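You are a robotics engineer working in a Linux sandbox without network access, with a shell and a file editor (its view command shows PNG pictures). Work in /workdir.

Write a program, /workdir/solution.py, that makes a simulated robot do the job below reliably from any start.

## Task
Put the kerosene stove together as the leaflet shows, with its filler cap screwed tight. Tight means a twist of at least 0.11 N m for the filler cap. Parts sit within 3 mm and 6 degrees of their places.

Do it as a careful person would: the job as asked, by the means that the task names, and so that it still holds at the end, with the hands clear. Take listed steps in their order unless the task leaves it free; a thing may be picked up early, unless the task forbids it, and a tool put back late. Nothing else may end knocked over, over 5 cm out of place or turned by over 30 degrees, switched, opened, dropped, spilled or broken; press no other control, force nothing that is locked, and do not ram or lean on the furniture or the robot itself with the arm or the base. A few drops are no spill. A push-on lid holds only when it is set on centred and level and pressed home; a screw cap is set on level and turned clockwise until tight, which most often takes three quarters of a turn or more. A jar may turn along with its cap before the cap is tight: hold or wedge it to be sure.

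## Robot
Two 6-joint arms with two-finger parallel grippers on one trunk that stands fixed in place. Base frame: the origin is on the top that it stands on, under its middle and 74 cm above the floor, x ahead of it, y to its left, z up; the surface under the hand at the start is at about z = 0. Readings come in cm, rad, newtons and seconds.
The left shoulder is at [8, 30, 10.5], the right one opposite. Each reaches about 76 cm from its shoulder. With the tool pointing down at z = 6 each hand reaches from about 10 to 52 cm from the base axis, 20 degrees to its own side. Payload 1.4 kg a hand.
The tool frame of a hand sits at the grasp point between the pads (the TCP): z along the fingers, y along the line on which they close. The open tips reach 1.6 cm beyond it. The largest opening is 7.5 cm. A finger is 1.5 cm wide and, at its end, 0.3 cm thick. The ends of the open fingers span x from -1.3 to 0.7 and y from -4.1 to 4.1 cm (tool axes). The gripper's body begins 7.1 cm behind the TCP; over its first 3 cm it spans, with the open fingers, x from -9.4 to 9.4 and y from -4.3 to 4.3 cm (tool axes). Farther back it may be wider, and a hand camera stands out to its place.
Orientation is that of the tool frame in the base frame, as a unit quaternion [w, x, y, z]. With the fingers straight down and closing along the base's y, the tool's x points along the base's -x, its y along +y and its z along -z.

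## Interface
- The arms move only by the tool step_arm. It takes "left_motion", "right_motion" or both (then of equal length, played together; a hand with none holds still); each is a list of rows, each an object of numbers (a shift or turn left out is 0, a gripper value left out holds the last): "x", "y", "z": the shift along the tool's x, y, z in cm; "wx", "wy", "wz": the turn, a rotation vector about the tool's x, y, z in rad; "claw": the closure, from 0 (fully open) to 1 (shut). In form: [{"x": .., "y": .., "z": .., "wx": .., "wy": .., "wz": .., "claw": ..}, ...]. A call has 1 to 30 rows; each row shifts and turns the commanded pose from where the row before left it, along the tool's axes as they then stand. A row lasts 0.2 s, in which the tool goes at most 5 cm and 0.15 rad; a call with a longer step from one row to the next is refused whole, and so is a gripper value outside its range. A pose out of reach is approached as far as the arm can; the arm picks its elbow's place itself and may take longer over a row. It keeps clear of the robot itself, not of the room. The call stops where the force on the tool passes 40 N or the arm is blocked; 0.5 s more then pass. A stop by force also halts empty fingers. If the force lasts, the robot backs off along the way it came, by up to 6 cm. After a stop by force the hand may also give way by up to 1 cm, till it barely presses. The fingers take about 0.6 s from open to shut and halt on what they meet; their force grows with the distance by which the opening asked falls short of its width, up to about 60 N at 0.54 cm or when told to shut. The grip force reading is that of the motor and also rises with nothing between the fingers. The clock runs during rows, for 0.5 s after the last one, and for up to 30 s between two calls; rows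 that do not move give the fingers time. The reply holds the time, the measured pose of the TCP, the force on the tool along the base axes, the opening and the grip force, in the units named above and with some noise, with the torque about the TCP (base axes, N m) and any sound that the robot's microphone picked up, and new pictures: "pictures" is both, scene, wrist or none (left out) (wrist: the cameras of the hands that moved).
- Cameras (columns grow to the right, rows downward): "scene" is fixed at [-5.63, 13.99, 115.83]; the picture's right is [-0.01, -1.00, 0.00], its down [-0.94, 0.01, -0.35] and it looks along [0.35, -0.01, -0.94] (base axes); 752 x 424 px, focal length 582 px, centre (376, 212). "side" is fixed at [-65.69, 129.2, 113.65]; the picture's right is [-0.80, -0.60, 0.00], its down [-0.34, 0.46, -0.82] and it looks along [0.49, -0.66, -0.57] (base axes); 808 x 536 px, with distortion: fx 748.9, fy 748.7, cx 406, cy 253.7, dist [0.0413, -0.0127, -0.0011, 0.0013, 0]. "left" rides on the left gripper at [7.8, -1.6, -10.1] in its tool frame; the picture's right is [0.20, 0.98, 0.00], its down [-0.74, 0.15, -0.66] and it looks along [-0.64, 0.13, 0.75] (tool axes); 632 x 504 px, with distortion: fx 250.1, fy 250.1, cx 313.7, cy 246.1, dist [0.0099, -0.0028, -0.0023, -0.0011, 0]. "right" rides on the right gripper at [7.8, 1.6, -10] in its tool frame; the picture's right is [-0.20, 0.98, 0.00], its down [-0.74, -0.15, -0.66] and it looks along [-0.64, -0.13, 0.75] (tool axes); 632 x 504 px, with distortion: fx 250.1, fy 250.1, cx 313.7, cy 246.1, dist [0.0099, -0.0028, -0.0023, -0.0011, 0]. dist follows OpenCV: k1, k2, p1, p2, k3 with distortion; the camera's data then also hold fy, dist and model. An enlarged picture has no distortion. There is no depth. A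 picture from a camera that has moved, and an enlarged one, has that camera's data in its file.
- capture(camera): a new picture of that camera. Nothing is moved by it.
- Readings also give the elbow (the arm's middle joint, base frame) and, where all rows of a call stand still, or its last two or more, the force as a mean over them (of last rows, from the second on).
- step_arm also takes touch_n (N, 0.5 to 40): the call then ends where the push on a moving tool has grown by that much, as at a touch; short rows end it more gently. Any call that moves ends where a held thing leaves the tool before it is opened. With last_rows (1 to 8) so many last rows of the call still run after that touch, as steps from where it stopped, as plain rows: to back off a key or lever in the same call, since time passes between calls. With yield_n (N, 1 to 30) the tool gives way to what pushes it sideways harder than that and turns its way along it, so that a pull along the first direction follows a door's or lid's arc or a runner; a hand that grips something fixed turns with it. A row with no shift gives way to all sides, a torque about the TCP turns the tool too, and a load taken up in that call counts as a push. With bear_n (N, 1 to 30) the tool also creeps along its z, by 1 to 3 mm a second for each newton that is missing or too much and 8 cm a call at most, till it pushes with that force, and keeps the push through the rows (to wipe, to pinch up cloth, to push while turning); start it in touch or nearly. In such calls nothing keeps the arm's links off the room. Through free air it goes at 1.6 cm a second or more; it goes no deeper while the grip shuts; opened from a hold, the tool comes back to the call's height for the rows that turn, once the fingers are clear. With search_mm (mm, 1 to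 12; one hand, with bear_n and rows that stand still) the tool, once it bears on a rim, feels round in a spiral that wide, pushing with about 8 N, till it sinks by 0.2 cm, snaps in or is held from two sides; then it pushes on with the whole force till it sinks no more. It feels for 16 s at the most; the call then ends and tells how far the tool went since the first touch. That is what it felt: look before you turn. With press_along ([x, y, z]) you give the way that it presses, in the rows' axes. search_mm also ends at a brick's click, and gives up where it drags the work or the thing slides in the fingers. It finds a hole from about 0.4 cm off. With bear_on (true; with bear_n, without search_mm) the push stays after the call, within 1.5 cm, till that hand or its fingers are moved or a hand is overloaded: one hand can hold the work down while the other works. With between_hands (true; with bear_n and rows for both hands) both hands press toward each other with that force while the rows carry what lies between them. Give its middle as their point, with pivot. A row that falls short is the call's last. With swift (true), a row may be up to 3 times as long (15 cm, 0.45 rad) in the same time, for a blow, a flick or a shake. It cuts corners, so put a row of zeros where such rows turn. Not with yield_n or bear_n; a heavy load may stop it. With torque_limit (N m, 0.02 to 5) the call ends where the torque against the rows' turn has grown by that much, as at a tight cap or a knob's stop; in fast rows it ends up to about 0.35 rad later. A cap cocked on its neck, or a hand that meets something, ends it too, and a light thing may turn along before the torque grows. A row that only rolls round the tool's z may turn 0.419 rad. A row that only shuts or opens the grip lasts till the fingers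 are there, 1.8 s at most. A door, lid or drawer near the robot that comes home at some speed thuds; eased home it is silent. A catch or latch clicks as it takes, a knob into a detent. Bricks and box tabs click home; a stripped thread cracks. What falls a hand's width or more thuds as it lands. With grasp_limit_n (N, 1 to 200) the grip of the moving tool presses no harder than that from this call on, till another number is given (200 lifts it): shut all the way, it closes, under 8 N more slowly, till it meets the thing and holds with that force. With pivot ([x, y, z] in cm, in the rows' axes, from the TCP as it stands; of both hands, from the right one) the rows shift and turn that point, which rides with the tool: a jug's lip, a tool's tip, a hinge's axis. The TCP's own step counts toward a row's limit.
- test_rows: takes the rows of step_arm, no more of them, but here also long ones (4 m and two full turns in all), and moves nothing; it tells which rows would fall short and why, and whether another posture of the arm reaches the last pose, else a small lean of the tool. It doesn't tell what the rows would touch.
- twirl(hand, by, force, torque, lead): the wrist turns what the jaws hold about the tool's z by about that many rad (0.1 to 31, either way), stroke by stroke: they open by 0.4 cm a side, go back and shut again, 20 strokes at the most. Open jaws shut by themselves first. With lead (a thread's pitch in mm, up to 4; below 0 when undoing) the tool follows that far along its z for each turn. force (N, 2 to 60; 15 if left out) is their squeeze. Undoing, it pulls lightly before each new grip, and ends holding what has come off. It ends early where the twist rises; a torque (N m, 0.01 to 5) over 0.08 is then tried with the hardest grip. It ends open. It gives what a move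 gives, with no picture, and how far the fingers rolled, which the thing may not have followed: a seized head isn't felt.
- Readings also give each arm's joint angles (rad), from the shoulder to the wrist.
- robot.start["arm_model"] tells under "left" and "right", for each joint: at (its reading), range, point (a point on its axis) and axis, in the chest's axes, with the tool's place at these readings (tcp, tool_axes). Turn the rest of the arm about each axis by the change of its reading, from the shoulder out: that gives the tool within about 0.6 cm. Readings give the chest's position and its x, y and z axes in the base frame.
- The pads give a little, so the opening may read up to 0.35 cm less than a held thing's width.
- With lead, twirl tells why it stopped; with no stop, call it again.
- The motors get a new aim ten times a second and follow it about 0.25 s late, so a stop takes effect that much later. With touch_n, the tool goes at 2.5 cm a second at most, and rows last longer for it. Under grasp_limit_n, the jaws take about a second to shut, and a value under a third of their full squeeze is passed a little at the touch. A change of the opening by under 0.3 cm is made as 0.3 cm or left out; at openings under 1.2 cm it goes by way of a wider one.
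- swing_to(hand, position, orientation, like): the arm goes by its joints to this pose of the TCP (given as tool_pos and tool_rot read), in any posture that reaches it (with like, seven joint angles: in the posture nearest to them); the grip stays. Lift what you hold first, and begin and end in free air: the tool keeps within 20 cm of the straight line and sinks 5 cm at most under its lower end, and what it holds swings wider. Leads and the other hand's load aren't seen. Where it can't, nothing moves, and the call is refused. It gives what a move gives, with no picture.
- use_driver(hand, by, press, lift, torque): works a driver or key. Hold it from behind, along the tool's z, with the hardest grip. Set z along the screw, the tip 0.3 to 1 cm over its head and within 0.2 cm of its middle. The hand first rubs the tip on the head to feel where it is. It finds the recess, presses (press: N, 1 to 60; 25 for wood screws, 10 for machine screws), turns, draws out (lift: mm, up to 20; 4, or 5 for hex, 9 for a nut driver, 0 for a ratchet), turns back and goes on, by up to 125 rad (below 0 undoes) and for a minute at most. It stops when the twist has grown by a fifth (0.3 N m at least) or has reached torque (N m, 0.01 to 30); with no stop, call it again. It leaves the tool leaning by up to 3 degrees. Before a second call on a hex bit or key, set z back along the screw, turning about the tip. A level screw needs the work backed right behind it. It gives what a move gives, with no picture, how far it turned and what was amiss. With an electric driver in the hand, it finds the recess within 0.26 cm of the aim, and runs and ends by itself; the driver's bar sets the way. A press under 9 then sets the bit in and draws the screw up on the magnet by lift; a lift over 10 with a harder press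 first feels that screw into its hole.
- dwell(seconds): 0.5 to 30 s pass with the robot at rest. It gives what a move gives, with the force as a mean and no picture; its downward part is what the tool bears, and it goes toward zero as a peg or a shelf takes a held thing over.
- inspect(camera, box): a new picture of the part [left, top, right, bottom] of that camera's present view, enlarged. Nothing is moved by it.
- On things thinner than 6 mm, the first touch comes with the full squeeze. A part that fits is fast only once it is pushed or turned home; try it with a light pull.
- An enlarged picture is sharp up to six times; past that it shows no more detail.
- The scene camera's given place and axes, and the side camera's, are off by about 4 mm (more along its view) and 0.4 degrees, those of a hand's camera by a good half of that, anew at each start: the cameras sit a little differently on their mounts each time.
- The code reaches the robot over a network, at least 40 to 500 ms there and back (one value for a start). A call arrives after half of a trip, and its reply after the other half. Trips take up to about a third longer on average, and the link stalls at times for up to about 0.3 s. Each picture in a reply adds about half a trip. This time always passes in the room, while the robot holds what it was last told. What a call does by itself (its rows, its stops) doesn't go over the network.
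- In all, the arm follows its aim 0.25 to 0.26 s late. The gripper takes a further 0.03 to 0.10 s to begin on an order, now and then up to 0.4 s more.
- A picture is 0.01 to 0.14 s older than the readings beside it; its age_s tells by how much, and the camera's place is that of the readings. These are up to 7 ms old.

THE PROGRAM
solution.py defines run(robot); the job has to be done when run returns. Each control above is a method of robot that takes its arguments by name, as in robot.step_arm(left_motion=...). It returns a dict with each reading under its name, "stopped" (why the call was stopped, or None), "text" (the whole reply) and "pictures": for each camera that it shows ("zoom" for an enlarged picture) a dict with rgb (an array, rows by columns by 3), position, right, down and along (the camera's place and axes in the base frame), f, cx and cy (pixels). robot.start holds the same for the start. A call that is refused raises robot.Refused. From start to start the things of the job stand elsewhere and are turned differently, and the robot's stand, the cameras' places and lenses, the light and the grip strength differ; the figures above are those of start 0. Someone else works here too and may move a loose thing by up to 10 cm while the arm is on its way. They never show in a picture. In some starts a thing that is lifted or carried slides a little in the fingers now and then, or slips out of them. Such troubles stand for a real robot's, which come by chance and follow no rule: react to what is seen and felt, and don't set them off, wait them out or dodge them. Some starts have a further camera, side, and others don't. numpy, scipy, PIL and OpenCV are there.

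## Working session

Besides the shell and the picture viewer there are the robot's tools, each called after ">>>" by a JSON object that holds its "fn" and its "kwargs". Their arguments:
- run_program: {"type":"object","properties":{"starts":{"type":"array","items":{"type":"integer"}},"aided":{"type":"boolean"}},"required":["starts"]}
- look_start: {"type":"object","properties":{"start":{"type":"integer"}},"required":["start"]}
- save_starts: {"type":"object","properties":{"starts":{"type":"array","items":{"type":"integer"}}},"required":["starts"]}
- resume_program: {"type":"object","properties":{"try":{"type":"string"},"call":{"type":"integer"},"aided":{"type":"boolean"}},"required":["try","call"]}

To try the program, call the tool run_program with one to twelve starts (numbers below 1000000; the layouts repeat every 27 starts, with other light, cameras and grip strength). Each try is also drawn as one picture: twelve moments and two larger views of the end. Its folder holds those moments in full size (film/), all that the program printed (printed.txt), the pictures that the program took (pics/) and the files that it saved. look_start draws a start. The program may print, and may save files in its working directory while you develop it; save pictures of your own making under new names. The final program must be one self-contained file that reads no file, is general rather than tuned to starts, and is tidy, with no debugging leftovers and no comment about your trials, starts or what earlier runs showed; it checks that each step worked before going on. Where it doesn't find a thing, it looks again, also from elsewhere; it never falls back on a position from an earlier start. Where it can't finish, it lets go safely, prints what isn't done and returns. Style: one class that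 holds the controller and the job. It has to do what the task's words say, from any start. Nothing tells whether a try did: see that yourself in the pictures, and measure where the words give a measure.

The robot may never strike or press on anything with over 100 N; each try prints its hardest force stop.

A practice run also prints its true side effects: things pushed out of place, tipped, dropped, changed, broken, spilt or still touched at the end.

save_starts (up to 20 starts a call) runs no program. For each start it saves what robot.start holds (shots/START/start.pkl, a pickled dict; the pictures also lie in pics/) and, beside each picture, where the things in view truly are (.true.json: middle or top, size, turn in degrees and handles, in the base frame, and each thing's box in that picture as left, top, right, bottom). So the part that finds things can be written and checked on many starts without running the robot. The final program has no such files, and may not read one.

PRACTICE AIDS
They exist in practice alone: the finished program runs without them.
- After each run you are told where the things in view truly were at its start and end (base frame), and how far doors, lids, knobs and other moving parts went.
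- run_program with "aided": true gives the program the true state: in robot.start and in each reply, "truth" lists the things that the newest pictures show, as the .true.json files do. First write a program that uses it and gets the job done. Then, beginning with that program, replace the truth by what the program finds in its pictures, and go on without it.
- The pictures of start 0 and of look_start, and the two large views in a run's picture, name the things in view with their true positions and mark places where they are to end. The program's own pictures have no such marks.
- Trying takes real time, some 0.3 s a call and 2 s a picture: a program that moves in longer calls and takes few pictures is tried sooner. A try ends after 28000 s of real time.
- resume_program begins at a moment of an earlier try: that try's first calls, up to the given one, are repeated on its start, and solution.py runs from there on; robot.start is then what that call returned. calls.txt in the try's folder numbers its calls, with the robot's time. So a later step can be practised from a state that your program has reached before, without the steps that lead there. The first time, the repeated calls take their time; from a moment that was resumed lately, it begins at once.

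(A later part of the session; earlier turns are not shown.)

```bash
cd /workdir/w && wc -l src/*.py && cat src/e_job.py
```

```text
   710 src/a_base.py
   500 src/b_est.py
   154 src/c_motion.py
   238 src/d_plan.py
   364 src/e_job.py
  1966 total

    # ------------------------------------------------------------ looking

    def calibrate(self, arm):
        """Looks at the tank and at what stands around it from several sides to learn the arm's errors."""
        yaws = np.radians(np.arange(0, 360, 15))
        tools, costs = [], []
        for rank, landmark in enumerate((self.tank, self.plate, self.drum, self.wide, self.wick_rack)):
            if self.known(landmark) and landmark.parent is None:
                top = max(self.pose(member)[2, 3] + member.shape.height for member in self.family(landmark))
                for tilt, away in product((0.3, 0.5, 0.7, 0.9), (9, 14, 20)):
                    tools.append(shift(*self.pose(landmark)[:2, 3], top) @ turn(2, yaws) @ turn(1, np.pi - tilt) @ shift(1, 0, -away))
                    costs.append(self.strain(arm, tools[-1], (0, -4), FULL_OPENING) + 3 * np.sqrt(rank))
        postures, costs = self.posture(arm, np.vstack(tools)), np.hstack(costs)
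        sightings = 0
        for opening in (6.0, 4.0, 2.0) * 3:
            goal = postures[costs.argmin()]
            costs += 5 * np.exp(-length(np.nan_to_num(postures - goal)) ** 2 / 0.8)
            self.travel(arm, goal, opening)
            view = self.hand_view(arm)
            self.see_fingers(view, arm)
            sightings += bool(self.see_around(view, 0))
            if sightings == 3:
                self.note("errors", self.state[arm.errors] * 100, self.state[arm.foot.block] * 10, self.state[arm.camera.block] * 10)
                return
        raise Trouble(f"the {arm.side} hand's camera does not see the things")

    def survey(self, suspect=None):
        """Checks in the scene camera's picture that the loose things are where they were, and seeks the others."""
        view = self.scene_view()
        if self.table is None:
            self.learn_table(view)
        for thing in filter(self.known, self.loose):
            if thing is suspect:
                gone = not self.see(view, thing, 0.5, shown=0.2, whole=True, extras=JOGGED[:2])
            else:
                gone = thing.parent is None and self.has_gone(view, thing)
            if gone:
                self.lose(thing)
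        for thing in self.loose:
            if thing.base is None:
                self.find(view, thing)
                self.note("  find", thing.kind, self.known(thing) and to_step(self.pose(thing)))

    def seek(self, thing):
        """Looks for a thing with the free hands' cameras, from where it last was outwards; tells whether it was found."""
        stations = [thing.last * (1, 1, 0)] * bool(thing.last.any()) + list(product((14, 32, 50), range(-50, 51, 20), (0,)))
        for point in sorted(np.array(stations, float), key=lambda station: length(station - thing.last)):
            arm = min(self.arms, key=lambda one: (bool(one.held), length(one.stand[:3, 3] - point)))
            with suppress(Trouble):
                if not self.other(arm).held:
                    self.park(self.other(arm))
                self.travel(arm, self.viewpoint(arm, point, 1.1))
                view = self.hand_view(arm)
                self.see_around(view)
                self.note("SEEK", thing.kind, point)
                if self.find(view, thing):
                    return True
        return False

    # ------------------------------------------------------------ handling parts

    def approach(self, arm, tool, opening):
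        """Goes to a low pose by way of a high one, from which it checks that nothing below has been moved."""
        goal = self.posture(arm, tool)
        high = raised(self.pose(arm.foot), goal, 16 - tool[2, 3])
        if tool[2, 3] < 13 and not arm.shunned and self.gaps(arm, high[None], hand_balls(opening), [arm.body])[0] > 1:
            self.travel(arm, high, opening)
            view = self.hand_view(arm)
            for thing in self.near(view, 30):
                if self.has_gone(view, thing):
                    raise Missing(thing)
        self.travel(arm, goal, opening)

    def take(self, job):
        """Looks at a part from above, grips it and lifts it clear."""
        arm, thing, grip = job.arm, job.thing, job.grip
        rise = self.rise(thing, grip)
        self.approach(arm, shift(z=rise) @ self.pose(thing) @ job.hold @ job.skew, grip.opening)
        view = self.hand_view(arm)
        holder_shows = self.see_holder(view, thing.parent)
        if not self.see(view, thing, 0.35, extras=ASKEW[:2] if thing.parent else JOGGED):
            raise Missing(thing if holder_shows else self.root(thing))
        goal = self.pose(thing) @ job.hold @ job.skew
        self.glide(arm, [shift(z=rise - 0.8) @ goal, goal])
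        self.settle(arm, arm.hand, goal, (0.03, 0.03, 0.03, 0.1, 0.1, 0.12))
        lift = self.free_height(thing, self.pose(thing))
        astray = to_step(self.pose(thing, arm.hand) @ job.hold @ job.skew)
        self.set_fingers(arm, 0)
        self.note("width", arm.opening, self.reply[arm.side + "_finger_force"], "astray", astray * 10)
        if not self.is_gripping(arm, grip):
            raise Trouble(f"the fingers missed the {thing.kind}")
        self.put(thing, arm.hand, to_pose(astray * (0, 1, 0, 1, 0, 1)) @ inverse(job.hold),
                 (0.04, 0.02, 0.06, 0.1, 0.05, 0.08) if grip.wall else (0.008, 0.015, 0.015, 0.06, 0.02, 0.06))
        arm.held, arm.grip, thing.failures = thing, grip, 0
        self.lift(arm, lift + 0.5)
        self.note("lifted", lift, self.pose(thing)[2, 3], arm.opening)

    def is_gripping(self, arm, grip):
        return abs(arm.opening - grip.width) < 0.5 and arm.opening > 0.05

    def see_holder(self, view, holder):
        """Whether a view shows a rack or the stove where it is expected; the bare table is always there."""
        if holder not in self.family(self.tank):
            self.see_around(view)
            return holder is None or self.see(view, holder, whole=True, extras=JOGGED)
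        seen = [self.see(view, self.tank, 0.45, shown=0.08, extras=JOGGED[:2])]
        seen += [self.see(view, member, 0.45, shown=0.08) for member in self.family(self.tank)[1:]
                 if member.shape.radius > 2.5 or member.kind == "leg"]
        return any(seen) or self.see(view, self.tank, 0.45, shown=0.05, whole=True, extras=JOGGED)

    def above_seat(self, job, height, aside=(0, 0)):
        """The pose of a job's part at some height above its seat."""
        return shift(*aside, height) @ self.pose(job.seat.parent) @ job.target

    def aim(self, job, arm, zoom=1.0):
        """Looks at the held part and at what it goes into; tells whether the latter shows."""
        view = self.hand_view(arm, self.above_seat(job, job.seat.depth + 1.5)[:3, 3], zoom)
        if not self.is_gripping(job.arm, job.arm.grip):
            raise Trouble(f"the {job.thing.kind} slipped out of the fingers")
        seen = self.see_holder(view, job.seat.parent)
        if not self.see(view, job.thing, 0.3, extras=SLID):
            self.note("HELD NOT SEEN")
        return seen

    def watch(self, job):
        """Has the free hand look from the side at the held part and at what it goes into; tells whether the latter shows."""
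        free, mouth = self.other(job.arm), self.above_seat(job, job.seat.depth + 0.3)[:3, 3]
        self.travel(free, self.viewpoint(free, mouth, 0.6, [self.pose(job.arm.camera)[:3, 3]], [job.thing]))
        self.note("WATCH", self.pose(free.camera)[:3, 3] - mouth)
        far = length(self.pose(free.camera)[:3, 3] - mouth)
        self.loosen(job.thing, SLID[1] / 2)
        seen = self.aim(job, free, far / 18)
        if seen and job.thing.shape.radius < 2.5:
            self.aim(job, free, far / 7)
        self.park(free)
        return seen

    def lower(self, job, aside, slack):
        """Lowers the lined-up part slowly and in stages; tells whether it went in all the way."""
        arm, thing, depth = job.arm, job.thing, job.seat.depth
        for height in [*np.arange(depth - 0.8, -0.1, -0.9), -0.25]:
            loose = slack * (2.5, 2.5, 1, 0.6, 0.6, 0.4) if height > depth - 1.2 else slack
            self.nudge(arm, thing, self.above_seat(job, height, aside), loose, 0.05, free=False, bearing=height > -0.2)
            self.note("dip" if height > depth - 1.2 else "down", self.miss(thing, self.above_seat(job, max(height, 0))) * 10, "F", self.reply[arm.side + "_force"])
            if self.miss(thing, self.above_seat(job, max(height, 0)))[5] < -0.42:
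                return False
        return True

    def set_in(self, job):
        """Carries the held part over its seat, lines it up and lowers it in."""
        arm, thing, depth = job.arm, job.thing, job.seat.depth

        def tool(height):
            return self.above_seat(job, height) @ self.pose(arm.hand, thing)

        lift = max(self.free_height(thing, self.above_seat(job, 0)), depth + 1.5)
        self.travel(arm, raised(self.pose(arm.foot), self.posture(arm, tool(depth + 1.5)), lift - depth - 1.5))
        if not (self.aim(job, arm) or self.watch(job)):
            raise Missing(self.root(job.seat.parent))
        if not np.isfinite(self.strain(arm, tool(0)[None], (0, depth + 0.5), arm.opening, [thing])):
            raise Trouble(f"the {thing.kind} cannot be set in as it is held")
        self.glide(arm, [tool(max(lift - 1.5, depth + 1.2)), tool(depth + 0.5)])
        small = thing.shape.radius < 2.5
        fine = 0.07 if small else 0.1
        slack = np.array([0.015, 0.015, {"plate": 0.008, "support": 0.02}.get(thing.kind, 0.3), fine, fine, 0.25])
        sight = np.arctan2(*(tool(0) - self.pose(arm.camera))[1::-1, 3])
        for attempt, aside in enumerate([(0, 0)] * 4 + [polar(0.2, sight + k * np.pi / 2) for k in (2, 0, 1, 3)]):
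            seen = self.aim(job, arm, 1 + small)
            if attempt in (2, 4) or (attempt == 1 and not seen):
                self.watch(job)
            self.settle(arm, thing, self.above_seat(job, depth + 0.4, aside), slack)
            if self.lower(job, aside, slack):
                return
            self.lift(arm, self.miss(thing, self.above_seat(job, depth + 0.6))[5])
        raise Trouble(f"the {thing.kind} does not go in")

    def let_go(self, job):
        """Opens the fingers, draws back and checks that the part sits as it should."""
        arm, thing, seat = job.arm, job.thing, job.seat
        felt = -self.miss(thing, self.above_seat(job, 0))[5]
        self.set_fingers(arm, job.grip.release)
        arm.held = None
        self.put(thing, seat.parent, job.target, (0.02, 0.02, 0.02, 0.05, 0.05, 0.1) if seat.parent else ON_TABLE)
        self.lift(arm, self.rise(thing, job.grip))
        view = self.hand_view(arm)
        self.see_holder(view, seat.parent)
        seen = self.see(view, thing, 0.35, extras=ASKEW)
        self.note("seated", to_step(inverse(job.target) @ self.pose(thing, seat.parent)) * 10, "felt", felt * 10, seen)
        if seat.parent and not self.sits(thing, job.target):
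            raise Trouble(f"the {thing.kind} does not sit in its place")

    def screw(self, job):
        """Turns the cap clockwise, stroke by stroke, until it resists three times running."""
        arm, cap, grip = job.arm, self.cap, job.grip
        height = CAP_LOOSE

        def tool(yaw, rise=0.0):
            return self.pose(self.tank) @ shift(*FILLER, height + rise) @ turn(2, yaw) @ grip.pose

        def yaw_now(near):
            across = self.pose(arm.hand, self.tank)[:2, 1]
            return near + (np.arctan2(-across[0], across[1]) - near + np.pi) % (2 * np.pi) - np.pi

        across = grip.pose[:2, 1]
        grip = Record(**{**vars(grip), "pose": turn(2, -np.arctan2(-across[0], across[1])) @ grip.pose})
        start = yaw_now(0)
        offsets = np.radians(np.arange(0, 181, 10))
        usable = [np.cumprod(self.strain(arm, tool(start + sign * offsets), (0,), grip.release, [cap]) < 8).sum()
                  for sign in (-1, 1)]
        low = start - offsets[max(usable[0] - 1, 1)]
        high = min(start + offsets[max(usable[1] - 1, 0)], low + np.pi)
        self.note("stroke", np.degrees([low, start, high]))
        turned, stops = 0.0, []
        while turned < 25:
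            while start > low + 0.15:
                try:
                    self.glide(arm, [tool(yaw, -0.15) for yaw in np.linspace(start, low, int((start - low) / 0.3) + 2)[1:]],
                               0.5, free=False, bearing=False, torque_limit=0.2)
                    turned, start = turned + start - low, low
                except Stopped as stop:
                    if "torque" not in str(stop):
                        raise
                    turned, start = turned + start - yaw_now(start), yaw_now(start)
                    stops.append(turned)
                self.note("turn", turned, stops, "miss", self.miss(arm.hand, tool(start)) * 10, "F", self.reply[arm.side + "_force"], "T", self.reply[arm.side + "_wrist_torque"], arm.opening)
                if len(stops) > 2 and stops[-1] - stops[-3] < 0.3:
                    job.target = shift(*FILLER, CAP_TIGHT)
                    return
            self.set_fingers(arm, grip.release)
            arm.held = None
            self.put(cap, self.tank, shift(*FILLER, height), (0.03, 0.03, 0, 0.04, 0.04, 0.2))
            start = high
            self.glide(arm, [tool(yaw) for yaw in np.linspace(low, high, 12)[1:]], 0.85)
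            view = self.hand_view(arm)
            self.see(view, self.tank, extras=JOGGED[:2])
            self.see(view, cap)
            height = self.pose(cap, self.tank)[2, 3]
            self.note("cap", to_step(shift(*np.negative(FILLER)) @ self.pose(cap, self.tank)), to_step(self.pose(self.tank)))
            self.settle(arm, arm.hand, tool(high), (0.02, 0.02, 0.2, 0.08, 0.08, 0.12))
            self.set_fingers(arm, 0)
        raise Trouble("the cap does not get tight")

    def mount(self, things, seats):
        """Brings one of the things into one of the seats, or to a spot on the way there."""
        job = self.plan(things, seats)
        final = job.seat in seats
        self.note("=====", job.thing.kind, job.arm.side, job.cost, "tilt", job.grip.tilt, "w", job.grip.width, "t", self.reply["t"], "" if final else f"RELAY {job.target[:2, 3]}")
        for arm in self.arms:
            if arm is not job.arm:
                self.park(arm)
        if not job.arm.held:
            self.take(job)
        self.set_in(job)
        if job.thing is self.cap and final:
            self.screw(job)
        self.let_go(job)
        if final:
            job.thing.seat = job.seat
        for arm in self.arms:
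            arm.shunned = []

    def withdraw(self, arm):
        """Takes an arm out of the way; one that holds a part stays over the table."""
        aside = np.r_[0.35 * PARKED[arm.side][0], TUCKED[1:]] if arm.held else PARKED[arm.side]
        for _ in range(3):
            with suppress(Trouble):
                self.lift(arm, 4)
            with suppress(Trouble):
                return self.travel(arm, aside + self.offsets(arm))

    def recover(self, trouble):
        """Draws the arms back, keeping what they still hold, and looks where things are now."""
        for arm in self.arms:
            if self.is_parked(arm):
                continue
            self.hand_view(arm)
            arm.shunned.append(self.true_joints(arm))
            if arm.held and ("left the tool" in str(trouble) or not self.is_gripping(arm, arm.grip)):
                self.lose(arm.held)
                arm.held = None
            if arm.held:
                arm.held.failures += 1
            else:
                with suppress(Trouble):
                    self.set_fingers(arm, arm.opening + 1.2)
            self.withdraw(arm)
        self.survey(trouble.thing if isinstance(trouble, Missing) else None)

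    # ------------------------------------------------------------ the job

    def leaflet_steps(self):
        """The leaflet's steps: the parts of each, and the seats that they go into."""
        def seat(parent, place, mouth, floor):
            return Record(parent=parent, pose=place @ shift(z=floor), depth=mouth - floor)

        middle = np.eye(4)
        return [([self.cap], [seat(self.tank, shift(*FILLER), NECK_TOP, CAP_LOOSE)]),
                (self.wicks, [seat(self.tank, shift(*at), BURNER_TOP, TANK_TOP) for at in WICK_HOLES]),
                ([self.drum], [seat(self.tank, middle, 9.41, BURNER_FLOOR)]),
                ([self.wide], [seat(self.tank, middle, 9.38, BURNER_FLOOR)]),
                ([self.narrow], [seat(self.tank, middle, 9.64, BURNER_FLOOR)]),
                ([self.spreader], [seat(self.narrow, middle, 11.4, 10.35)]),
                (self.legs, [seat(self.tank, shift(*at), SOCKET_TOP, TANK_TOP) for at in SOCKETS]),
                ([self.plate], [seat(self.tank, middle, TANK_TOP + 14.9, TANK_TOP + 13.45)]),
                (self.supports, [seat(self.plate, slot, 1.26, 0.5) for slot in SLOTS])]

    def prepare(self):
        """Finds the things and learns the arms' errors."""
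        for arm in self.arms:
            self.unfold(arm)
        self.survey()
        for arm in self.arms:
            with suppress(Trouble):
                self.calibrate(arm)
            self.park(arm)
        if not all(map(self.known, self.things)):
            self.survey()
        for thing in self.loose:
            if thing.base is None:
                self.seek(thing)

    def complete(self, parts, seats):
        """Carries out one of the leaflet's steps, and mends what goes wrong in it."""
        for _ in range(2 * len(parts) + 9):
            for thing in map(self.root, [seats[0].parent, *parts]):
                if not self.known(thing) and not self.seek(thing):
                    raise Trouble(f"the {thing.kind} is nowhere to be seen")
            things = [part for part in parts if part.seat is None]
            if not things:
                return
            try:
                self.mount(things, self.free_seats(things[0]))
            except Trouble as trouble:
                self.note("TROUBLE", trouble)
                self.recover(trouble)
        raise Trouble(f"the {parts[0].kind} could not be put in place")

    def finish(self):
        """Puts down what is still held, parks the arms and tells what is not done."""
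        for arm in self.arms:
            for _ in range(3):
                with suppress(Trouble):
                    if arm.held:
                        arm.shunned.append(self.true_joints(arm))
                        self.mount([arm.held], [])
            if not arm.held and not self.is_parked(arm):
                self.withdraw(arm)
        undone = [part.kind for parts, _ in self.steps for part in parts if part.seat is None]
        print("Not in place: " + ", ".join(undone) if undone else "The stove is put together.")

    def build(self):
        try:
            self.prepare()
            for parts, seats in self.steps:
                self.complete(parts, seats)
        except Trouble as trouble:
            print(f"Stopped, as {trouble}.")
        finally:
            self.finish()


def run(robot):
    StoveBuilder(robot).build()
```

```bash
cd /workdir/w && cat src/b_est.py
```

```text
# How each kind is sought: the levels of its outline, the angle over which that repeats, the room it needs.
SOUGHT = {"tank": ((6.07, 8.7), 0, 10), "plate": ((2.1, 0.5), 0, 8), "drum": ((7.8,), 0, 6.5),
          "wide sleeve": ((9.8,), 0, 4.5), "narrow sleeve": ((11.4,), 0, 2.2), "spreader": ((1.3,), 0, 2.5),
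          "wick rack": ((2.4, 7.04), np.pi, 3), "leg rack": ((3.4, 14.27), np.pi, 2), "cap": ((1.46,), 0, 1),
          "support": ((3.45,), np.pi, 0.8)}
# How the things that can fall over come to lie, with their middle over the origin.
LYING = {kind: shift(z=height) @ turn(0, np.pi / 2) @ shift(z=-SHAPES[kind].height / 2)
         for kind, height in {"wick tube": 0.6, "leg": 0.7, "narrow sleeve": 2.82, "support": 0.56}.items()}
# The height and radius of the flat tops on which a fallen thing may stay.
FLOORS = {"tank": (TANK_TOP, 12), "plate": (0.5, 12), "wick rack": (2.4, 8), "leg rack": (3.4, 6)}
FALLEN = (0.02, 0.02, 0.06, 0.4, 0.4, 0.1)
ON_TABLE = (0.002, 0.002, 0.03, 0.4, 0.4, 0.02)
# Growing doubts about a thing that was jogged, one that sits askew and one that slid in the fingers.
JOGGED = np.array([[0] * 6, [0.005, 0.005, 0.03, 0.25, 0.25, 0.05], [0.01, 0.01, 0.1, 0.8, 0.8, 0.1]])
ASKEW = np.array([[0] * 6, [0.04, 0.04, 0.04, 0.15, 0.15, 0.2], [0.12, 0.12, 0.12, 0.4, 0.4, 0.6]])
SLID = np.array([[0] * 6, [0.01, 0.06, 0.01, 0.25, 0.03, 0.25], [0.03, 0.2, 0.03, 0.7, 0.05, 0.7]])
MODEL_NOISE = np.diag([0.002] * 3 + [0.015] * 3) ** 2
TILTS, STEEP = (-0.15, 0.05, 0.2, 0.35, 0.5, 0.65, 0.85), (-1.5, -1.25, -1.0, -0.8, 1.05, 1.2, 1.35, 1.55)
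# Usual value and doubt of the joints' offsets, scale errors, play and sag.
ARM_ERRORS = np.array([(0, 0.015)] * 3 + [(0, 0.045)] * 3
                      + [(scale, 0.006) for scale in (-0.002, 0.005, -0.004, -0.001, -0.007, 0)]
                      + [(0.0022, 0.001)] + [(0.001, 0.001)] * 5 + [(0.003, 0.005), (0.01, 0.007), (0.004, 0.01)])
MID_POSTURE = np.array([0, 0.4, 1.5, 1.0, 0, 0])
ARM_DRIFT = np.array([0.0015, 0.0015, 0.0015, 0.0025, 0.0025, 0.003])


def make_grips(kind, tips, width, opening, offsets=(0.0,), yaws=range(0, 360, 15), tilts=TILTS, cost=0.0, askew=0.0, short=0.0):
    """Ways to take a standing thing: the fingertips' height, the width held and the opening before.

    The fingers close on a line at an offset from the thing's axis.  Each grip can be had at several yaws.
    A small thing may be taken askew by some angle, as the fingers turn it while they close.
    Steeply tilted grips that stop short of the axis also reach a thing that lies on the table.
    """
    wall, yaws, balls, grips = width < 1, np.radians(yaws), hand_balls(opening), []
    for offset, tilt in product(offsets, tilts):
        pad = shift(-short * np.sign(tilt), offset, tips + 0.9 * np.cos(tilt) + 0.7 * abs(np.sin(tilt)))
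        pose = pad @ turn(1, np.pi - tilt) @ shift(0.5 * wall, 0, -0.7)
        angles = np.array(list(product((0, -askew, askew) if askew else (0,), repeat=2)))
        skews = inverse(pose) @ turn(2, angles[:, 0]) @ pose @ shift(z=0.7) @ turn(0, angles[:, 1]) @ shift(z=-0.7)
        gaps = np.array([[(distance_to(SHAPES[kind], apply(turn(2, yaw) @ pose @ skew, balls[:, :3])) - balls[:, 3]).min()
                          for yaw in yaws] for skew in skews])
        if gaps.max() > 0.1:
            costs = np.where(gaps > 0.1, cost + min(abs(tilt - 0.2), 0.7) + 7 * abs(angles).sum(1)[:, None], np.inf)
            grips.append(Record(pose=pose, yaws=yaws, skews=skews, costs=costs, tilt=tilt, wall=wall, width=width,
                                opening=opening, release=min(1.1 * width + 0.9, FULL_OPENING)))
    return grips


GRIPS = {
    "cap": make_grips("cap", 0.3, 3.1, 5.0, tilts=(0, 0.15, 0.3, 0.45, 0.6)),
    "wick tube": make_grips("wick tube", 3.9, 1.2, 2.6),
    "drum": make_grips("drum", 5.8, 0.3, 2.4, (7.66, -7.66)),
    "wide sleeve": make_grips("wide sleeve", 8.0, 0.3, 2.2, (5.78, -5.78)),
    "narrow sleeve": make_grips("narrow sleeve", 9.4, 5.64, 7.4)
    + make_grips("narrow sleeve", 9.9, 0.3, 2.0, (2.67, -2.67), cost=2),
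    "spreader": make_grips("spreader", 1.6, 1.58, 3.4),
    "leg": make_grips("leg", 10.6, 1.4, 3.0) + make_grips("leg", 7.5, 1.4, 3.0)
    + make_grips("leg", 11.8, 1.4, 3.0, tilts=(0.42, 0.58), cost=1),
    "plate": make_grips("plate", 0.12, 5.95, 7.5, (9.52,), (60, 180, 300))
    + make_grips("plate", 0.12, 5.95, 7.5, (-9.52,), (0, 120, 240))
    + make_grips("plate", 0.65, 0.3, 2.4, (12.35, -12.35), cost=4),
    "support": make_grips("support", 1.5, 1.12, 3.2, yaws=(0, 180), askew=0.25)
    + make_grips("support", 2.3, 1.12, 2.6, yaws=(0, 180), tilts=(-0.5, -0.35) + TILTS, cost=1.5, askew=0.28)
    + make_grips("support", 2.0, 4.3, 6.2, yaws=(90, 270), tilts=(-0.5, -0.35) + TILTS, cost=1.5, askew=0.28),
}
LYING_GRIPS = {
    "wick tube": make_grips("wick tube", 3.7, 1.2, 2.8, tilts=STEEP, short=0.55),
    "narrow sleeve": make_grips("narrow sleeve", 8.0, 5.64, 7.4, tilts=STEEP),
    "leg": make_grips("leg", 7.5, 1.4, 3.0, tilts=STEEP, short=0.45),
    "support": make_grips("support", 1.6, 4.3, 6.2, yaws=(90, 270), tilts=STEEP, short=0.55),
}
# The turns after which a thing that is not round fits its place again.
SYMMETRY = {"plate": 2 * np.pi / 3, "support": np.pi}


class Trouble(Exception):
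    """A step that did not work."""


class Stopped(Trouble):
    """A move that the robot ended early."""


class Missing(Trouble):
    """A thing that does not show where it is expected."""

    def __init__(self, thing):
        super().__init__(f"the {thing.kind} is not where it was")
        self.thing = thing


class StoveBuilder:
    """Finds the parts, plans the grips and carries out the leaflet's steps."""

    def __init__(self, robot):
        self.robot = robot
        self.reply = robot.start
        self.state, self.spread = np.zeros(0), np.zeros((0, 0))
        self.things = []
        self.table = None
        self.random = np.random.default_rng(0)
        self.scene = self.new_thing("camera", None, camera_pose(robot.start["pictures"]["scene"]),
                                    (0.007, 0.007, 0.007, 0.4, 0.4, 0.9))
        self.trunk = self.new_thing("trunk", None, np.eye(4), np.zeros(6))
        self.arms = [self.new_arm(side) for side in SHOULDER]
        self.leaflet, self.tank, self.plate, self.drum, self.wide, self.narrow, self.spreader, self.cap = (
            self.new_thing(kind) for kind in
            ("leaflet", "tank", "plate", "drum", "wide sleeve", "narrow sleeve", "spreader", "cap"))
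        self.wick_rack, self.leg_rack = self.new_thing("wick rack"), self.new_thing("leg rack")
        self.wicks = [self.new_thing("wick tube", self.wick_rack, shift(*at, RACK_FLOOR), (0.02, 0.02, 0, 0.04, 0.04, 0.02))
                      for at in WICK_RACK_HOLES]
        self.legs = [self.new_thing("leg", self.leg_rack, shift(*at, RACK_FLOOR), (0.015, 0.015, 0, 0.04, 0.04, 0.02))
                     for at in LEG_RACK_HOLES]
        self.supports = [self.new_thing("support") for _ in SLOTS]
        self.wall = self.new_thing("wall", self.leaflet, np.eye(4))
        self.loose = [thing for thing in self.things if thing.kind in SOUGHT or thing.kind in LYING]
        self.steps = self.leaflet_steps()

    # ------------------------------------------------------------ what is where

    def new_block(self, doubts):
        """Adds unknowns with these standard deviations to the filter."""
        block_ = slice(len(self.state), len(self.state) + len(doubts))
        self.state = np.pad(self.state, (0, len(doubts)))
        self.spread = np.pad(self.spread, (0, len(doubts)))
        self.spread[block_, block_] = np.diag(np.square(doubts))
        return block_

    def new_thing(self, kind, parent=None, base=None, doubts=np.zeros(6)):
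        thing = Record(kind=kind, shape=SHAPES.get(kind), parent=parent, base=base, block=self.new_block(doubts),
                       arm=None, seat=None, last=np.zeros(3), failures=0)
        self.things.append(thing)
        return thing

    def new_arm(self, side):
        """An arm's unknowns: its joints' errors, the place of its foot and that of its camera."""
        joints = read_joints(self.reply, side)
        arm = Record(side=side, stand=shift(*SHOULDER[side]), joints=joints, way=joints[None], play=np.zeros(6),
                     command=joints, in_step=False, bias=np.zeros(6), droop=np.zeros(6), friction=np.ones(6),
                     opening=self.reply[side + "_grip_width"], held=None, grip=None, shunned=[],
                     errors=self.new_block(ARM_ERRORS[:, 1]), drift=self.new_block(ARM_DRIFT))
        self.state[arm.errors] = ARM_ERRORS[:, 0]
        arm.foot = self.new_thing("foot", None, arm.stand, (0.006, 0.008, 0.001, 2, 2, 2))
        arm.hand = self.new_thing("hand", arm.foot, np.eye(4))
        arm.hand.arm = arm
        arm.body = self.new_thing("arm", None, np.eye(4))
        arm.body.shape = arm_shape(arm.stand, joints)
        mount = inverse(read_tool(self.reply, side)) @ camera_pose(self.reply["pictures"][side])
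        arm.camera = self.new_thing("camera", arm.hand, mount, (0.003, 0.003, 0.003, 0.15, 0.15, 0.3))
        self.measure(arm.hand, tool_pose(arm.stand, joints), (1, 1, 1, 0.25, 0.25, 0.25))
        return arm

    def other(self, arm):
        return self.arms[arm is self.arms[0]]

    def measure(self, thing, pose, doubts):
        """Takes in that a thing is at a pose, within doubts in the thing's axes."""
        now, slopes = self.frame(thing)
        slopes = adjoint(inverse(now)) @ slopes
        gain = np.linalg.solve(slopes @ self.spread @ slopes.T + np.diag(np.square(doubts)), slopes @ self.spread).T
        self.state += gain @ to_step(inverse(now) @ pose)
        self.spread -= gain @ slopes @ self.spread

    def put(self, thing, parent, base, doubts=np.zeros(6)):
        """Starts a thing's estimate anew, at a pose in the axes of its parent."""
        thing.parent, thing.base = parent, base
        self.state[thing.block] = self.spread[thing.block] = self.spread[:, thing.block] = 0
        self.spread[thing.block, thing.block] = self.doubt(thing, doubts)

    def doubt(self, thing, doubts):
        """Covariance of a thing's pose from doubts in its parent's axes; a held thing turns about the grasp point."""
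        carry = inverse(thing.base)
        if thing.parent is None or not thing.parent.arm:
            carry[:3, 3] = 0
        return adjoint(carry) @ np.diag(np.square(doubts)) @ adjoint(carry).T

    def loosen(self, thing, doubts):
        self.spread[thing.block, thing.block] += self.doubt(thing, doubts)

    def joint_errors(self, arm, joints, play):
        """Matrix that gives, from the filter's state, what the true joints differ from their readings."""
        errors = np.zeros((6, len(self.state)))
        errors[:, arm.drift] = np.eye(6)
        errors[:, arm.errors] = np.c_[np.eye(6), np.diag(joints - MID_POSTURE), np.diag(play),
                                      np.eye(6)[:, 1:4] * gravity_load(joints)]
        return errors

    def true_joints(self, arm):
        return arm.joints + self.joint_errors(arm, arm.joints, arm.play) @ self.state

    def frame(self, thing):
        """A thing's pose, and the small step in base axes that each unknown gives it."""
        if thing is None:
            return np.eye(4), np.zeros((6, len(self.state)))
        pose, slopes = self.frame(thing.parent)
        if thing.arm:
            arm, joints = thing.arm, self.true_joints(thing.arm)
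            return tool_pose(pose, joints), slopes + joint_screws(pose, joints) @ self.joint_errors(arm, arm.joints, arm.play)
        pose = pose @ thing.base @ to_pose(self.state[thing.block])
        slopes[:, thing.block] += adjoint(pose)
        return pose, slopes

    def pose(self, thing, within=None):
        """A thing's pose in base axes or in those of another thing."""
        if within is not None:
            return inverse(self.pose(within)) @ self.pose(thing)
        if thing is None:
            return np.eye(4)
        if thing.arm:
            return tool_pose(self.pose(thing.parent), self.true_joints(thing.arm))
        return self.pose(thing.parent) @ thing.base @ to_pose(self.state[thing.block])

    def known(self, thing):
        return thing is None or (thing.base is not None and self.known(thing.parent))

    def solid_things(self):
        return [thing for thing in self.things if thing.shape and self.known(thing)]

    def family(self, thing):
        """The thing and all that stands in it."""
        return [thing] + [member for child in self.things if child.parent is thing for member in self.family(child)]

    def root(self, thing):
        """The thing that carries this one and itself stands on the table or is held."""
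        return self.root(thing.parent) if thing.parent in self.loose else thing

    def lose(self, thing):
        """Forgets a thing's pose, but not the place near which it was."""
        if self.known(thing):
            thing.last = self.pose(thing)[:3, 3]
        thing.parent = thing.base = thing.seat = None

    def relative(self, view, thing):
        """A thing's pose in a view's camera axes, and how the unknowns move it in its own axes."""
        (camera, camera_slopes), (pose, slopes) = self.frame(view.camera), self.frame(thing)
        return inverse(camera) @ pose, adjoint(inverse(pose)) @ (slopes - camera_slopes)

    def edges_in_view(self, view, thing, whole=False):
        """Edge points of a thing or of its whole family that nothing hides, in the thing's axes.

        Also gives their share of the points that the thing does not hide itself.
        """
        camera, own = self.pose(view.camera), inverse(self.pose(thing))
        eye, points, tangents = camera[:3, 3], [], []
        for member in self.family(thing) if whole else [thing]:
            pose = self.pose(member)
            on_edge, along = outline(member.shape, apply(inverse(pose), eye))
            points.append(apply(pose, on_edge))
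            tangents.append(along @ pose[:3, :3].T)
        points, tangents = np.vstack(points), np.vstack(tangents)
        ahead = apply(inverse(camera), points)
        facing = ~hidden_by(thing.shape, apply(own, points), apply(own, eye))
        keep = facing & in_picture(view, project(view, ahead)) & (ahead[:, 2] > 2)
        for other in self.solid_things():
            if keep.any() and other is not thing and not (other.kind == "arm" and view.camera is not self.scene):
                local = inverse(self.pose(other))
                keep[keep] = ~hidden_by(other.shape, apply(local, points[keep]), apply(local, eye))
        return apply(own, points[keep]), tangents[keep] @ own[:3, :3].T, keep.sum() / max(facing.sum(), 1)

    def match(self, view, thing, whole=False, extra=np.zeros(6)):
        """Fits a thing to a view without changing the estimate; extra is further doubt about its pose."""
        points, tangents, shown = self.edges_in_view(view, thing, whole)
        if len(points) < 12:
            return Record(share=0.0, surprise=0.0, shown=0.0)
        pose, slopes = self.relative(view, thing)
        spread = slopes @ self.spread @ slopes.T + MODEL_NOISE + self.doubt(thing, extra)
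        fit = match_outline(view, pose, spread, points, tangents)
        fit.pose, fit.extra, fit.shown = pose @ to_pose(fit.step), extra, shown
        return fit

    def accept(self, view, thing, fit):
        """Takes a fit into the filter."""
        self.loosen(thing, fit.extra)
        before = self.state.copy()
        for _ in range(3):
            pose, slopes = self.relative(view, thing)
            spread = slopes @ self.spread @ slopes.T + MODEL_NOISE
            step = to_step(inverse(pose) @ fit.pose) + slopes @ (self.state - before)
            self.state = before + self.spread @ slopes.T @ np.linalg.solve(spread, step)
        gain = self.spread @ slopes.T
        self.spread = self.spread - gain @ np.linalg.solve(np.eye(6) + fit.information @ spread, fit.information) @ gain.T
        self.spread = (self.spread + self.spread.T) / 2

    def see(self, view, thing, least=0.4, shown=0.0, whole=False, extras=JOGGED[:1]):
        """Whether the thing shows where it is expected, within one of the extra doubts; if so, the estimate is improved."""
        best = Record(merit=-1.0)
        for rank, extra in enumerate(extras):
            fit = self.match(view, thing, whole, extra)
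            fit.merit = fit.share - 0.14 * rank - 0.006 * max(fit.surprise - 20, 0) if fit.shown > shown else 0.0
            fit.rank = rank
            best = max(best, fit, key=lambda one: one.merit)
            if best.merit > 0.66:
                break
        if best.shown > shown: self.note("  see", thing.kind, best.merit > least, f"share {best.share:.2f} shown {best.shown:.2f} sur {best.surprise:.0f} rank {best.rank}", best.step * 10)
        if best.merit > least:
            self.accept(view, thing, best)
        return best.merit > least

    def note(self, *words):
        print(f"[{self.robot.n if hasattr(type(self.robot), '_put') else ''}]", *[np.round(w, 2) if isinstance(w, (np.ndarray, float)) else w for w in words], flush=True)

    def hand_view(self, arm, point=None, zoom=1.0):
        """A picture from a hand's camera, which may be enlarged around a point in base axes."""
        if zoom < 1.2:
            picture = self.robot.capture(camera=arm.side)["pictures"][arm.side]
        else:
            whole = make_view(self.robot.start["pictures"][arm.side], arm.camera)
            size = np.array(whole.rgb.shape[1::-1])
            middle, part = project(whole, apply(inverse(self.pose(arm.camera)), point)), size / min(zoom, 6)
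            low = np.clip(middle - part / 2, 0, size - part).astype(int)
            box = [*low.tolist(), *(low + part).astype(int).tolist()]
            picture = self.robot.inspect(camera=arm.side, box=box)["pictures"]["zoom"]
        view = make_view(picture, arm.camera)
        view.blocked = np.logical_or(*(finger_mask(view, self.pose(one.hand, arm.camera), one.opening) for one in self.arms))
        return view

    def see_fingers(self, view, arm):
        """The fingers' outline tells how the camera sits on the hand."""
        shape = finger_shape(arm.opening)
        pose, slopes = self.relative(view, arm.hand)
        fit = match_outline(view, pose, slopes @ self.spread @ slopes.T + MODEL_NOISE, shape.points, shape.tangents)
        self.note("fingers", fit.share, fit.surprise, fit.step * 10)
        if fit.share > 0.6:
            fit.pose, fit.extra, fit.information = pose @ to_pose(fit.step), np.zeros(6), 0.2 * fit.information
            self.accept(view, arm.hand, fit)

    def unsure(self, view, thing):
        """How far off a thing may be, as seen from a camera."""
        slopes = self.relative(view, thing)[1][3:]
        return np.sqrt(np.trace(slopes @ self.spread @ slopes.T))

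    def near(self, view, reach):
        """The things that stand on the table within reach of a camera, the largest first."""
        eye = self.pose(view.camera)[:3, 3]
        return sorted((thing for thing in self.loose if thing.parent is None and self.known(thing)
                       and length(self.pose(thing)[:3, 3] - eye) < reach + thing.shape.radius), key=lambda one: -one.shape.radius)

    def see_around(self, view, unsure=0.15):
        """Improves the estimates of the things on the table near the camera that are not known well; gives those seen."""
        return [thing for thing in self.near(view, 42) if self.unsure(view, thing) > unsure
                and self.see(view, thing, 0.55, shown=0.2 if thing is self.tank else 0.5, whole=True)]

    def has_gone(self, view, thing):
        """Whether a view that should show a thing well does not show it."""
        fit = self.match(view, thing, True, JOGGED[1])
        self.note("  check", thing.kind, fit.share, fit.shown, fit.surprise)
        return fit.shown > 0.3 and fit.share < 0.3

    # ------------------------------------------------------------ finding things

    def scene_view(self):
        """The scene camera's picture, pieced together from enlarged parts."""
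        picture = self.robot.capture(camera="scene")["pictures"]["scene"]
        height, width = picture["rgb"].shape[:2]
        view = make_view(picture, self.scene)
        view.rgb, view.dist = np.zeros((3 * height, 3 * width, 3), np.uint8), None
        view.focal, view.centre = 3 * view.focal, 3 * view.centre + 1
        for column, row in product(range(3), repeat=2):
            left, top = int(column * 0.33 * width), int(row * 0.33 * height)
            box = [left, top, left + int(0.34 * width), top + int(0.34 * height)]
            tile = make_view(self.robot.inspect(camera="scene", box=box)["pictures"]["zoom"], self.scene)
            scale = view.focal / tile.focal
            cv2.warpAffine(tile.rgb, np.c_[np.diag(scale), view.centre - scale * tile.centre], view.rgb.shape[1::-1],
                           view.rgb, cv2.INTER_LINEAR, cv2.BORDER_TRANSPARENT)
        return view

    def learn_table(self, view):
        """Notes the colour and extent of the table, and where the leaflet stands."""
        rgb = edge_map(view, self.pose(view.camera), 0)[1].astype(np.float32) + 4
        middle = rgb[np.ix_(abs(MAP_Y) < 40, abs(MAP_X - 30) < 25)].reshape(-1, 3)
        tint = np.log(cv2.blur(rgb, (3, 3)) / np.median(middle[middle[:, 0] > middle[:, 1]], 0))
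        wooden = (tint.max(-1) - tint.min(-1) < 0.28) & (tint.mean(-1) > -1)
        wooden = cv2.morphologyEx(wooden.astype(np.uint8), cv2.MORPH_OPEN, np.ones((7, 7), np.uint8))
        _, labels, sizes, _ = cv2.connectedComponentsWithStats(wooden)
        largest = np.argwhere(labels == 1 + sizes[1:, cv2.CC_STAT_AREA].argmax())[:, ::-1]
        self.table = np.zeros_like(wooden)
        cv2.fillConvexPoly(self.table, cv2.boxPoints(cv2.minAreaRect(largest.astype(np.int32))).astype(np.int32), 1)
        self.find_leaflet(view, np.clip(tint[..., 2], 0, 0.7) * (tint[..., 0] > -0.25) * self.table)

    def find_leaflet(self, view, paper):
        """The leaflet's foot is a straight border between paper and wood, with wood at both ends."""
        coarse = cv2.resize(paper, None, fx=0.5, fy=0.5, interpolation=cv2.INTER_AREA)
        found = []
        for yaw in np.radians(np.arange(-90, 90, 3)):
            kernel = np.zeros((113, 113), np.float32)
            for weight, x0, x1, y0, y1 in ((3, 0.3, 2.5, -20.7, 20.7), (-2, -2.5, -0.3, -20.7, 20.7),
                                           (-1, 0, 2, 21.5, 25), (-1, 0, 2, -25, -21.5)):
                spots = apply(turn(2, yaw), [(x0, y0, 0), (x1, y0, 0), (x1, y1, 0), (x0, y1, 0)])[:, :2] / MAP_STEP / 2 + 56
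                strip = cv2.fillConvexPoly(np.zeros_like(kernel), np.round(spots * 8).astype(np.int32), 1, shift=3)
                kernel += weight * strip / strip.sum()
            merit = cv2.filter2D(coarse, -1, kernel, borderType=cv2.BORDER_CONSTANT)
            row, column = np.unravel_index(merit.argmax(), merit.shape)
            found.append((merit.max(), planar(MAP_X[2 * column], MAP_Y[2 * row], yaw)))
        poses = [pose for _, pose in sorted(found, key=lambda one: -one[0])[:8]]
        self.choose(view, self.leaflet, [(None, pose, (0, 0, 0.02, 0.5, 0.8, 0)) for pose in poses], 0)

    def free_room(self, ignored=()):
        """Map of the distance from each place well within the table to the nearest known thing."""
        free = np.ones_like(self.table)
        for other in self.solid_things():
            if other not in ignored and other.kind != "arm" and other.parent is None:
                for piece in other.shape.pieces:
                    paint(free, apply(self.pose(other), piece), 0)
        within = cv2.distanceTransform(self.table, cv2.DIST_L2, 3) * MAP_STEP > 4
        return cv2.distanceTransform(free, cv2.DIST_L2, 3) * MAP_STEP * within

    def family_edges(self, thing):
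        """Edge points and their directions of a thing and all that stands in it, in its axes, and the large parts' heights."""
        self.put(thing, None, np.eye(4))
        members = [(member.shape, self.pose(member)) for member in self.family(thing)]
        thing.base = None
        return (np.vstack([apply(pose, shape.points) for shape, pose in members]),
                np.vstack([shape.tangents @ pose[:3, :3].T for shape, pose in members]),
                [pose[2, 3] + shape.height for shape, pose in members[1:] if shape.radius > 5])

    def standing(self, view, thing):
        """Likely poses of a thing that stands on the table."""
        levels, period, room = SOUGHT[thing.kind]
        points, tangents, tops = self.family_edges(thing)
        layers = []
        for level in [*levels, *tops]:
            chosen = np.flatnonzero((abs(points[:, 2] - level) < 0.06) & (abs(tangents[:, 2]) < 0.1))
            chosen = chosen[::len(chosen) // 80 + 1]
            if len(chosen):
                field, rgb = edge_map(view, self.pose(view.camera), level)
                layers.append((field, points[chosen], tangents[chosen]))
        merit, yaws = turning_merit(layers, np.arange(0, period or 0.001, 0.45 / thing.shape.radius))
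        if thing.kind == "support":
            red = cv2.blur(rgb[..., 0].astype(np.float32), (3, 3)) + 1
            merit *= 1 - red / cv2.morphologyEx(red, cv2.MORPH_CLOSE, np.ones((17, 17), np.uint8))
        poses = peaks(merit * (self.free_room() > room), yaws, 12)
        if thing in (self.tank, self.plate):
            return [best_turn(view, self.pose(view.camera), pose, points, tangents) for pose in poses[:3]]
        return poses

    def lying(self, view, thing):
        """Likely poses of a thing that lies on the table or on the flat top of another one."""
        rest = LYING[thing.kind]
        low, high = apply(rest, thing.shape.hull).min(0), apply(rest, thing.shape.hull).max(0)
        frame = make_shape(lines=frame_lines(*high[:2], 0), spacing=0.4)
        floors = [(0.0, self.free_room([thing]) > 0.2, 8)]
        for other in self.solid_things():
            if other.kind in FLOORS:
                x, y, z = self.pose(other)[:3, 3]
                floors.append((z + FLOORS[other.kind][0], np.hypot(MAP_X - x, MAP_Y[:, None] - y) < FLOORS[other.kind][1], 2))
        poses = []
        for height, within, count in floors:
            field = edge_map(view, self.pose(view.camera), height + (low[2] + high[2]) / 2)[0]
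            merit, yaws = turning_merit([(field, frame.points, frame.tangents)], np.arange(0, np.pi, 0.45 / frame.radius))
            poses += [shift(z=height) @ pose @ turn(2, end) @ rest for pose in peaks(merit * within, yaws, count) for end in (0, np.pi)]
        return poses

    def choose(self, view, thing, places, least):
        """Takes the one of these places (parent, pose, doubts) at which a thing fits the view best, if well enough."""
        best = Record(merit=-1.0)
        for parent, pose, doubts in places:
            self.put(thing, parent, pose, doubts)
            fit = self.match(view, thing, whole=True)
            fit.place, fit.merit = (parent, pose, doubts), fit.share * min(1, 2.5 * fit.shown) * (1 - 0.1 * (doubts is FALLEN))
            best = max(best, fit, key=lambda one: one.merit)
            if doubts is ON_TABLE and (best.merit > 0.75 or (best.merit > 0.6 and best.merit > 2 * fit.merit)):
                break
        self.note("  choose", thing.kind, best.merit)
        if best.merit <= least:
            thing.parent = thing.base = None
            return False
        self.put(thing, *best.place)
        self.accept(view, thing, best)
        return True

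    def find(self, view, thing):
        """Seeks a thing in a view: standing on the table, in its rack, in a seat that it was over, or fallen over."""
        seats = [seat for seat in self.free_seats(thing) if thing is not self.cap
                 and length((self.pose(seat.parent) @ seat.pose)[:2, 3] - thing.last[:2]) < 2]
        places = [(seat.parent, seat.pose, ASKEW[1]) for seat in seats + self.free_holes(thing)]
        if thing.kind in SOUGHT:
            places += [(None, pose, ON_TABLE) for pose in self.standing(view, thing)]
        if thing.kind in LYING and thing.last.any():
            places += [(None, pose, FALLEN) for pose in self.lying(view, thing)]
        found = self.choose(view, thing, places, 0.33 if thing.shape.radius > 5 else 0.5)
        thing.seat = next((seat for seat in seats if thing.base is seat.pose and self.sits(thing, seat.pose)), None)
        return found

    def sits(self, thing, place):
        """Whether a thing is upright and at a place given in its parent's axes."""
        astray = to_step(inverse(place) @ self.pose(thing, thing.parent))
        return length(astray[:2]) < 0.09 and length(astray[3:]) < 0.4

    def free_seats(self, thing):
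        """The empty seats of the leaflet's step that a thing belongs to."""
        return [seat for parts, seats in self.steps for seat in seats
                if thing in parts and self.known(seat.parent) and all(part.seat is not seat for part in parts)]

    def free_holes(self, thing):
        """The empty holes of the rack that a thing belongs in."""
        racks = (self.wicks, self.wick_rack, WICK_RACK_HOLES), (self.legs, self.leg_rack, LEG_RACK_HOLES)
        return [Record(parent=rack, pose=shift(*hole, RACK_FLOOR), depth=rack.shape.height - RACK_FLOOR)
                for parts, rack, holes in racks for hole in holes if thing in parts and self.known(rack)
                and all(length(self.pose(part, rack)[:2, 3] - hole) > 1 for part in self.family(rack)[1:])]
```

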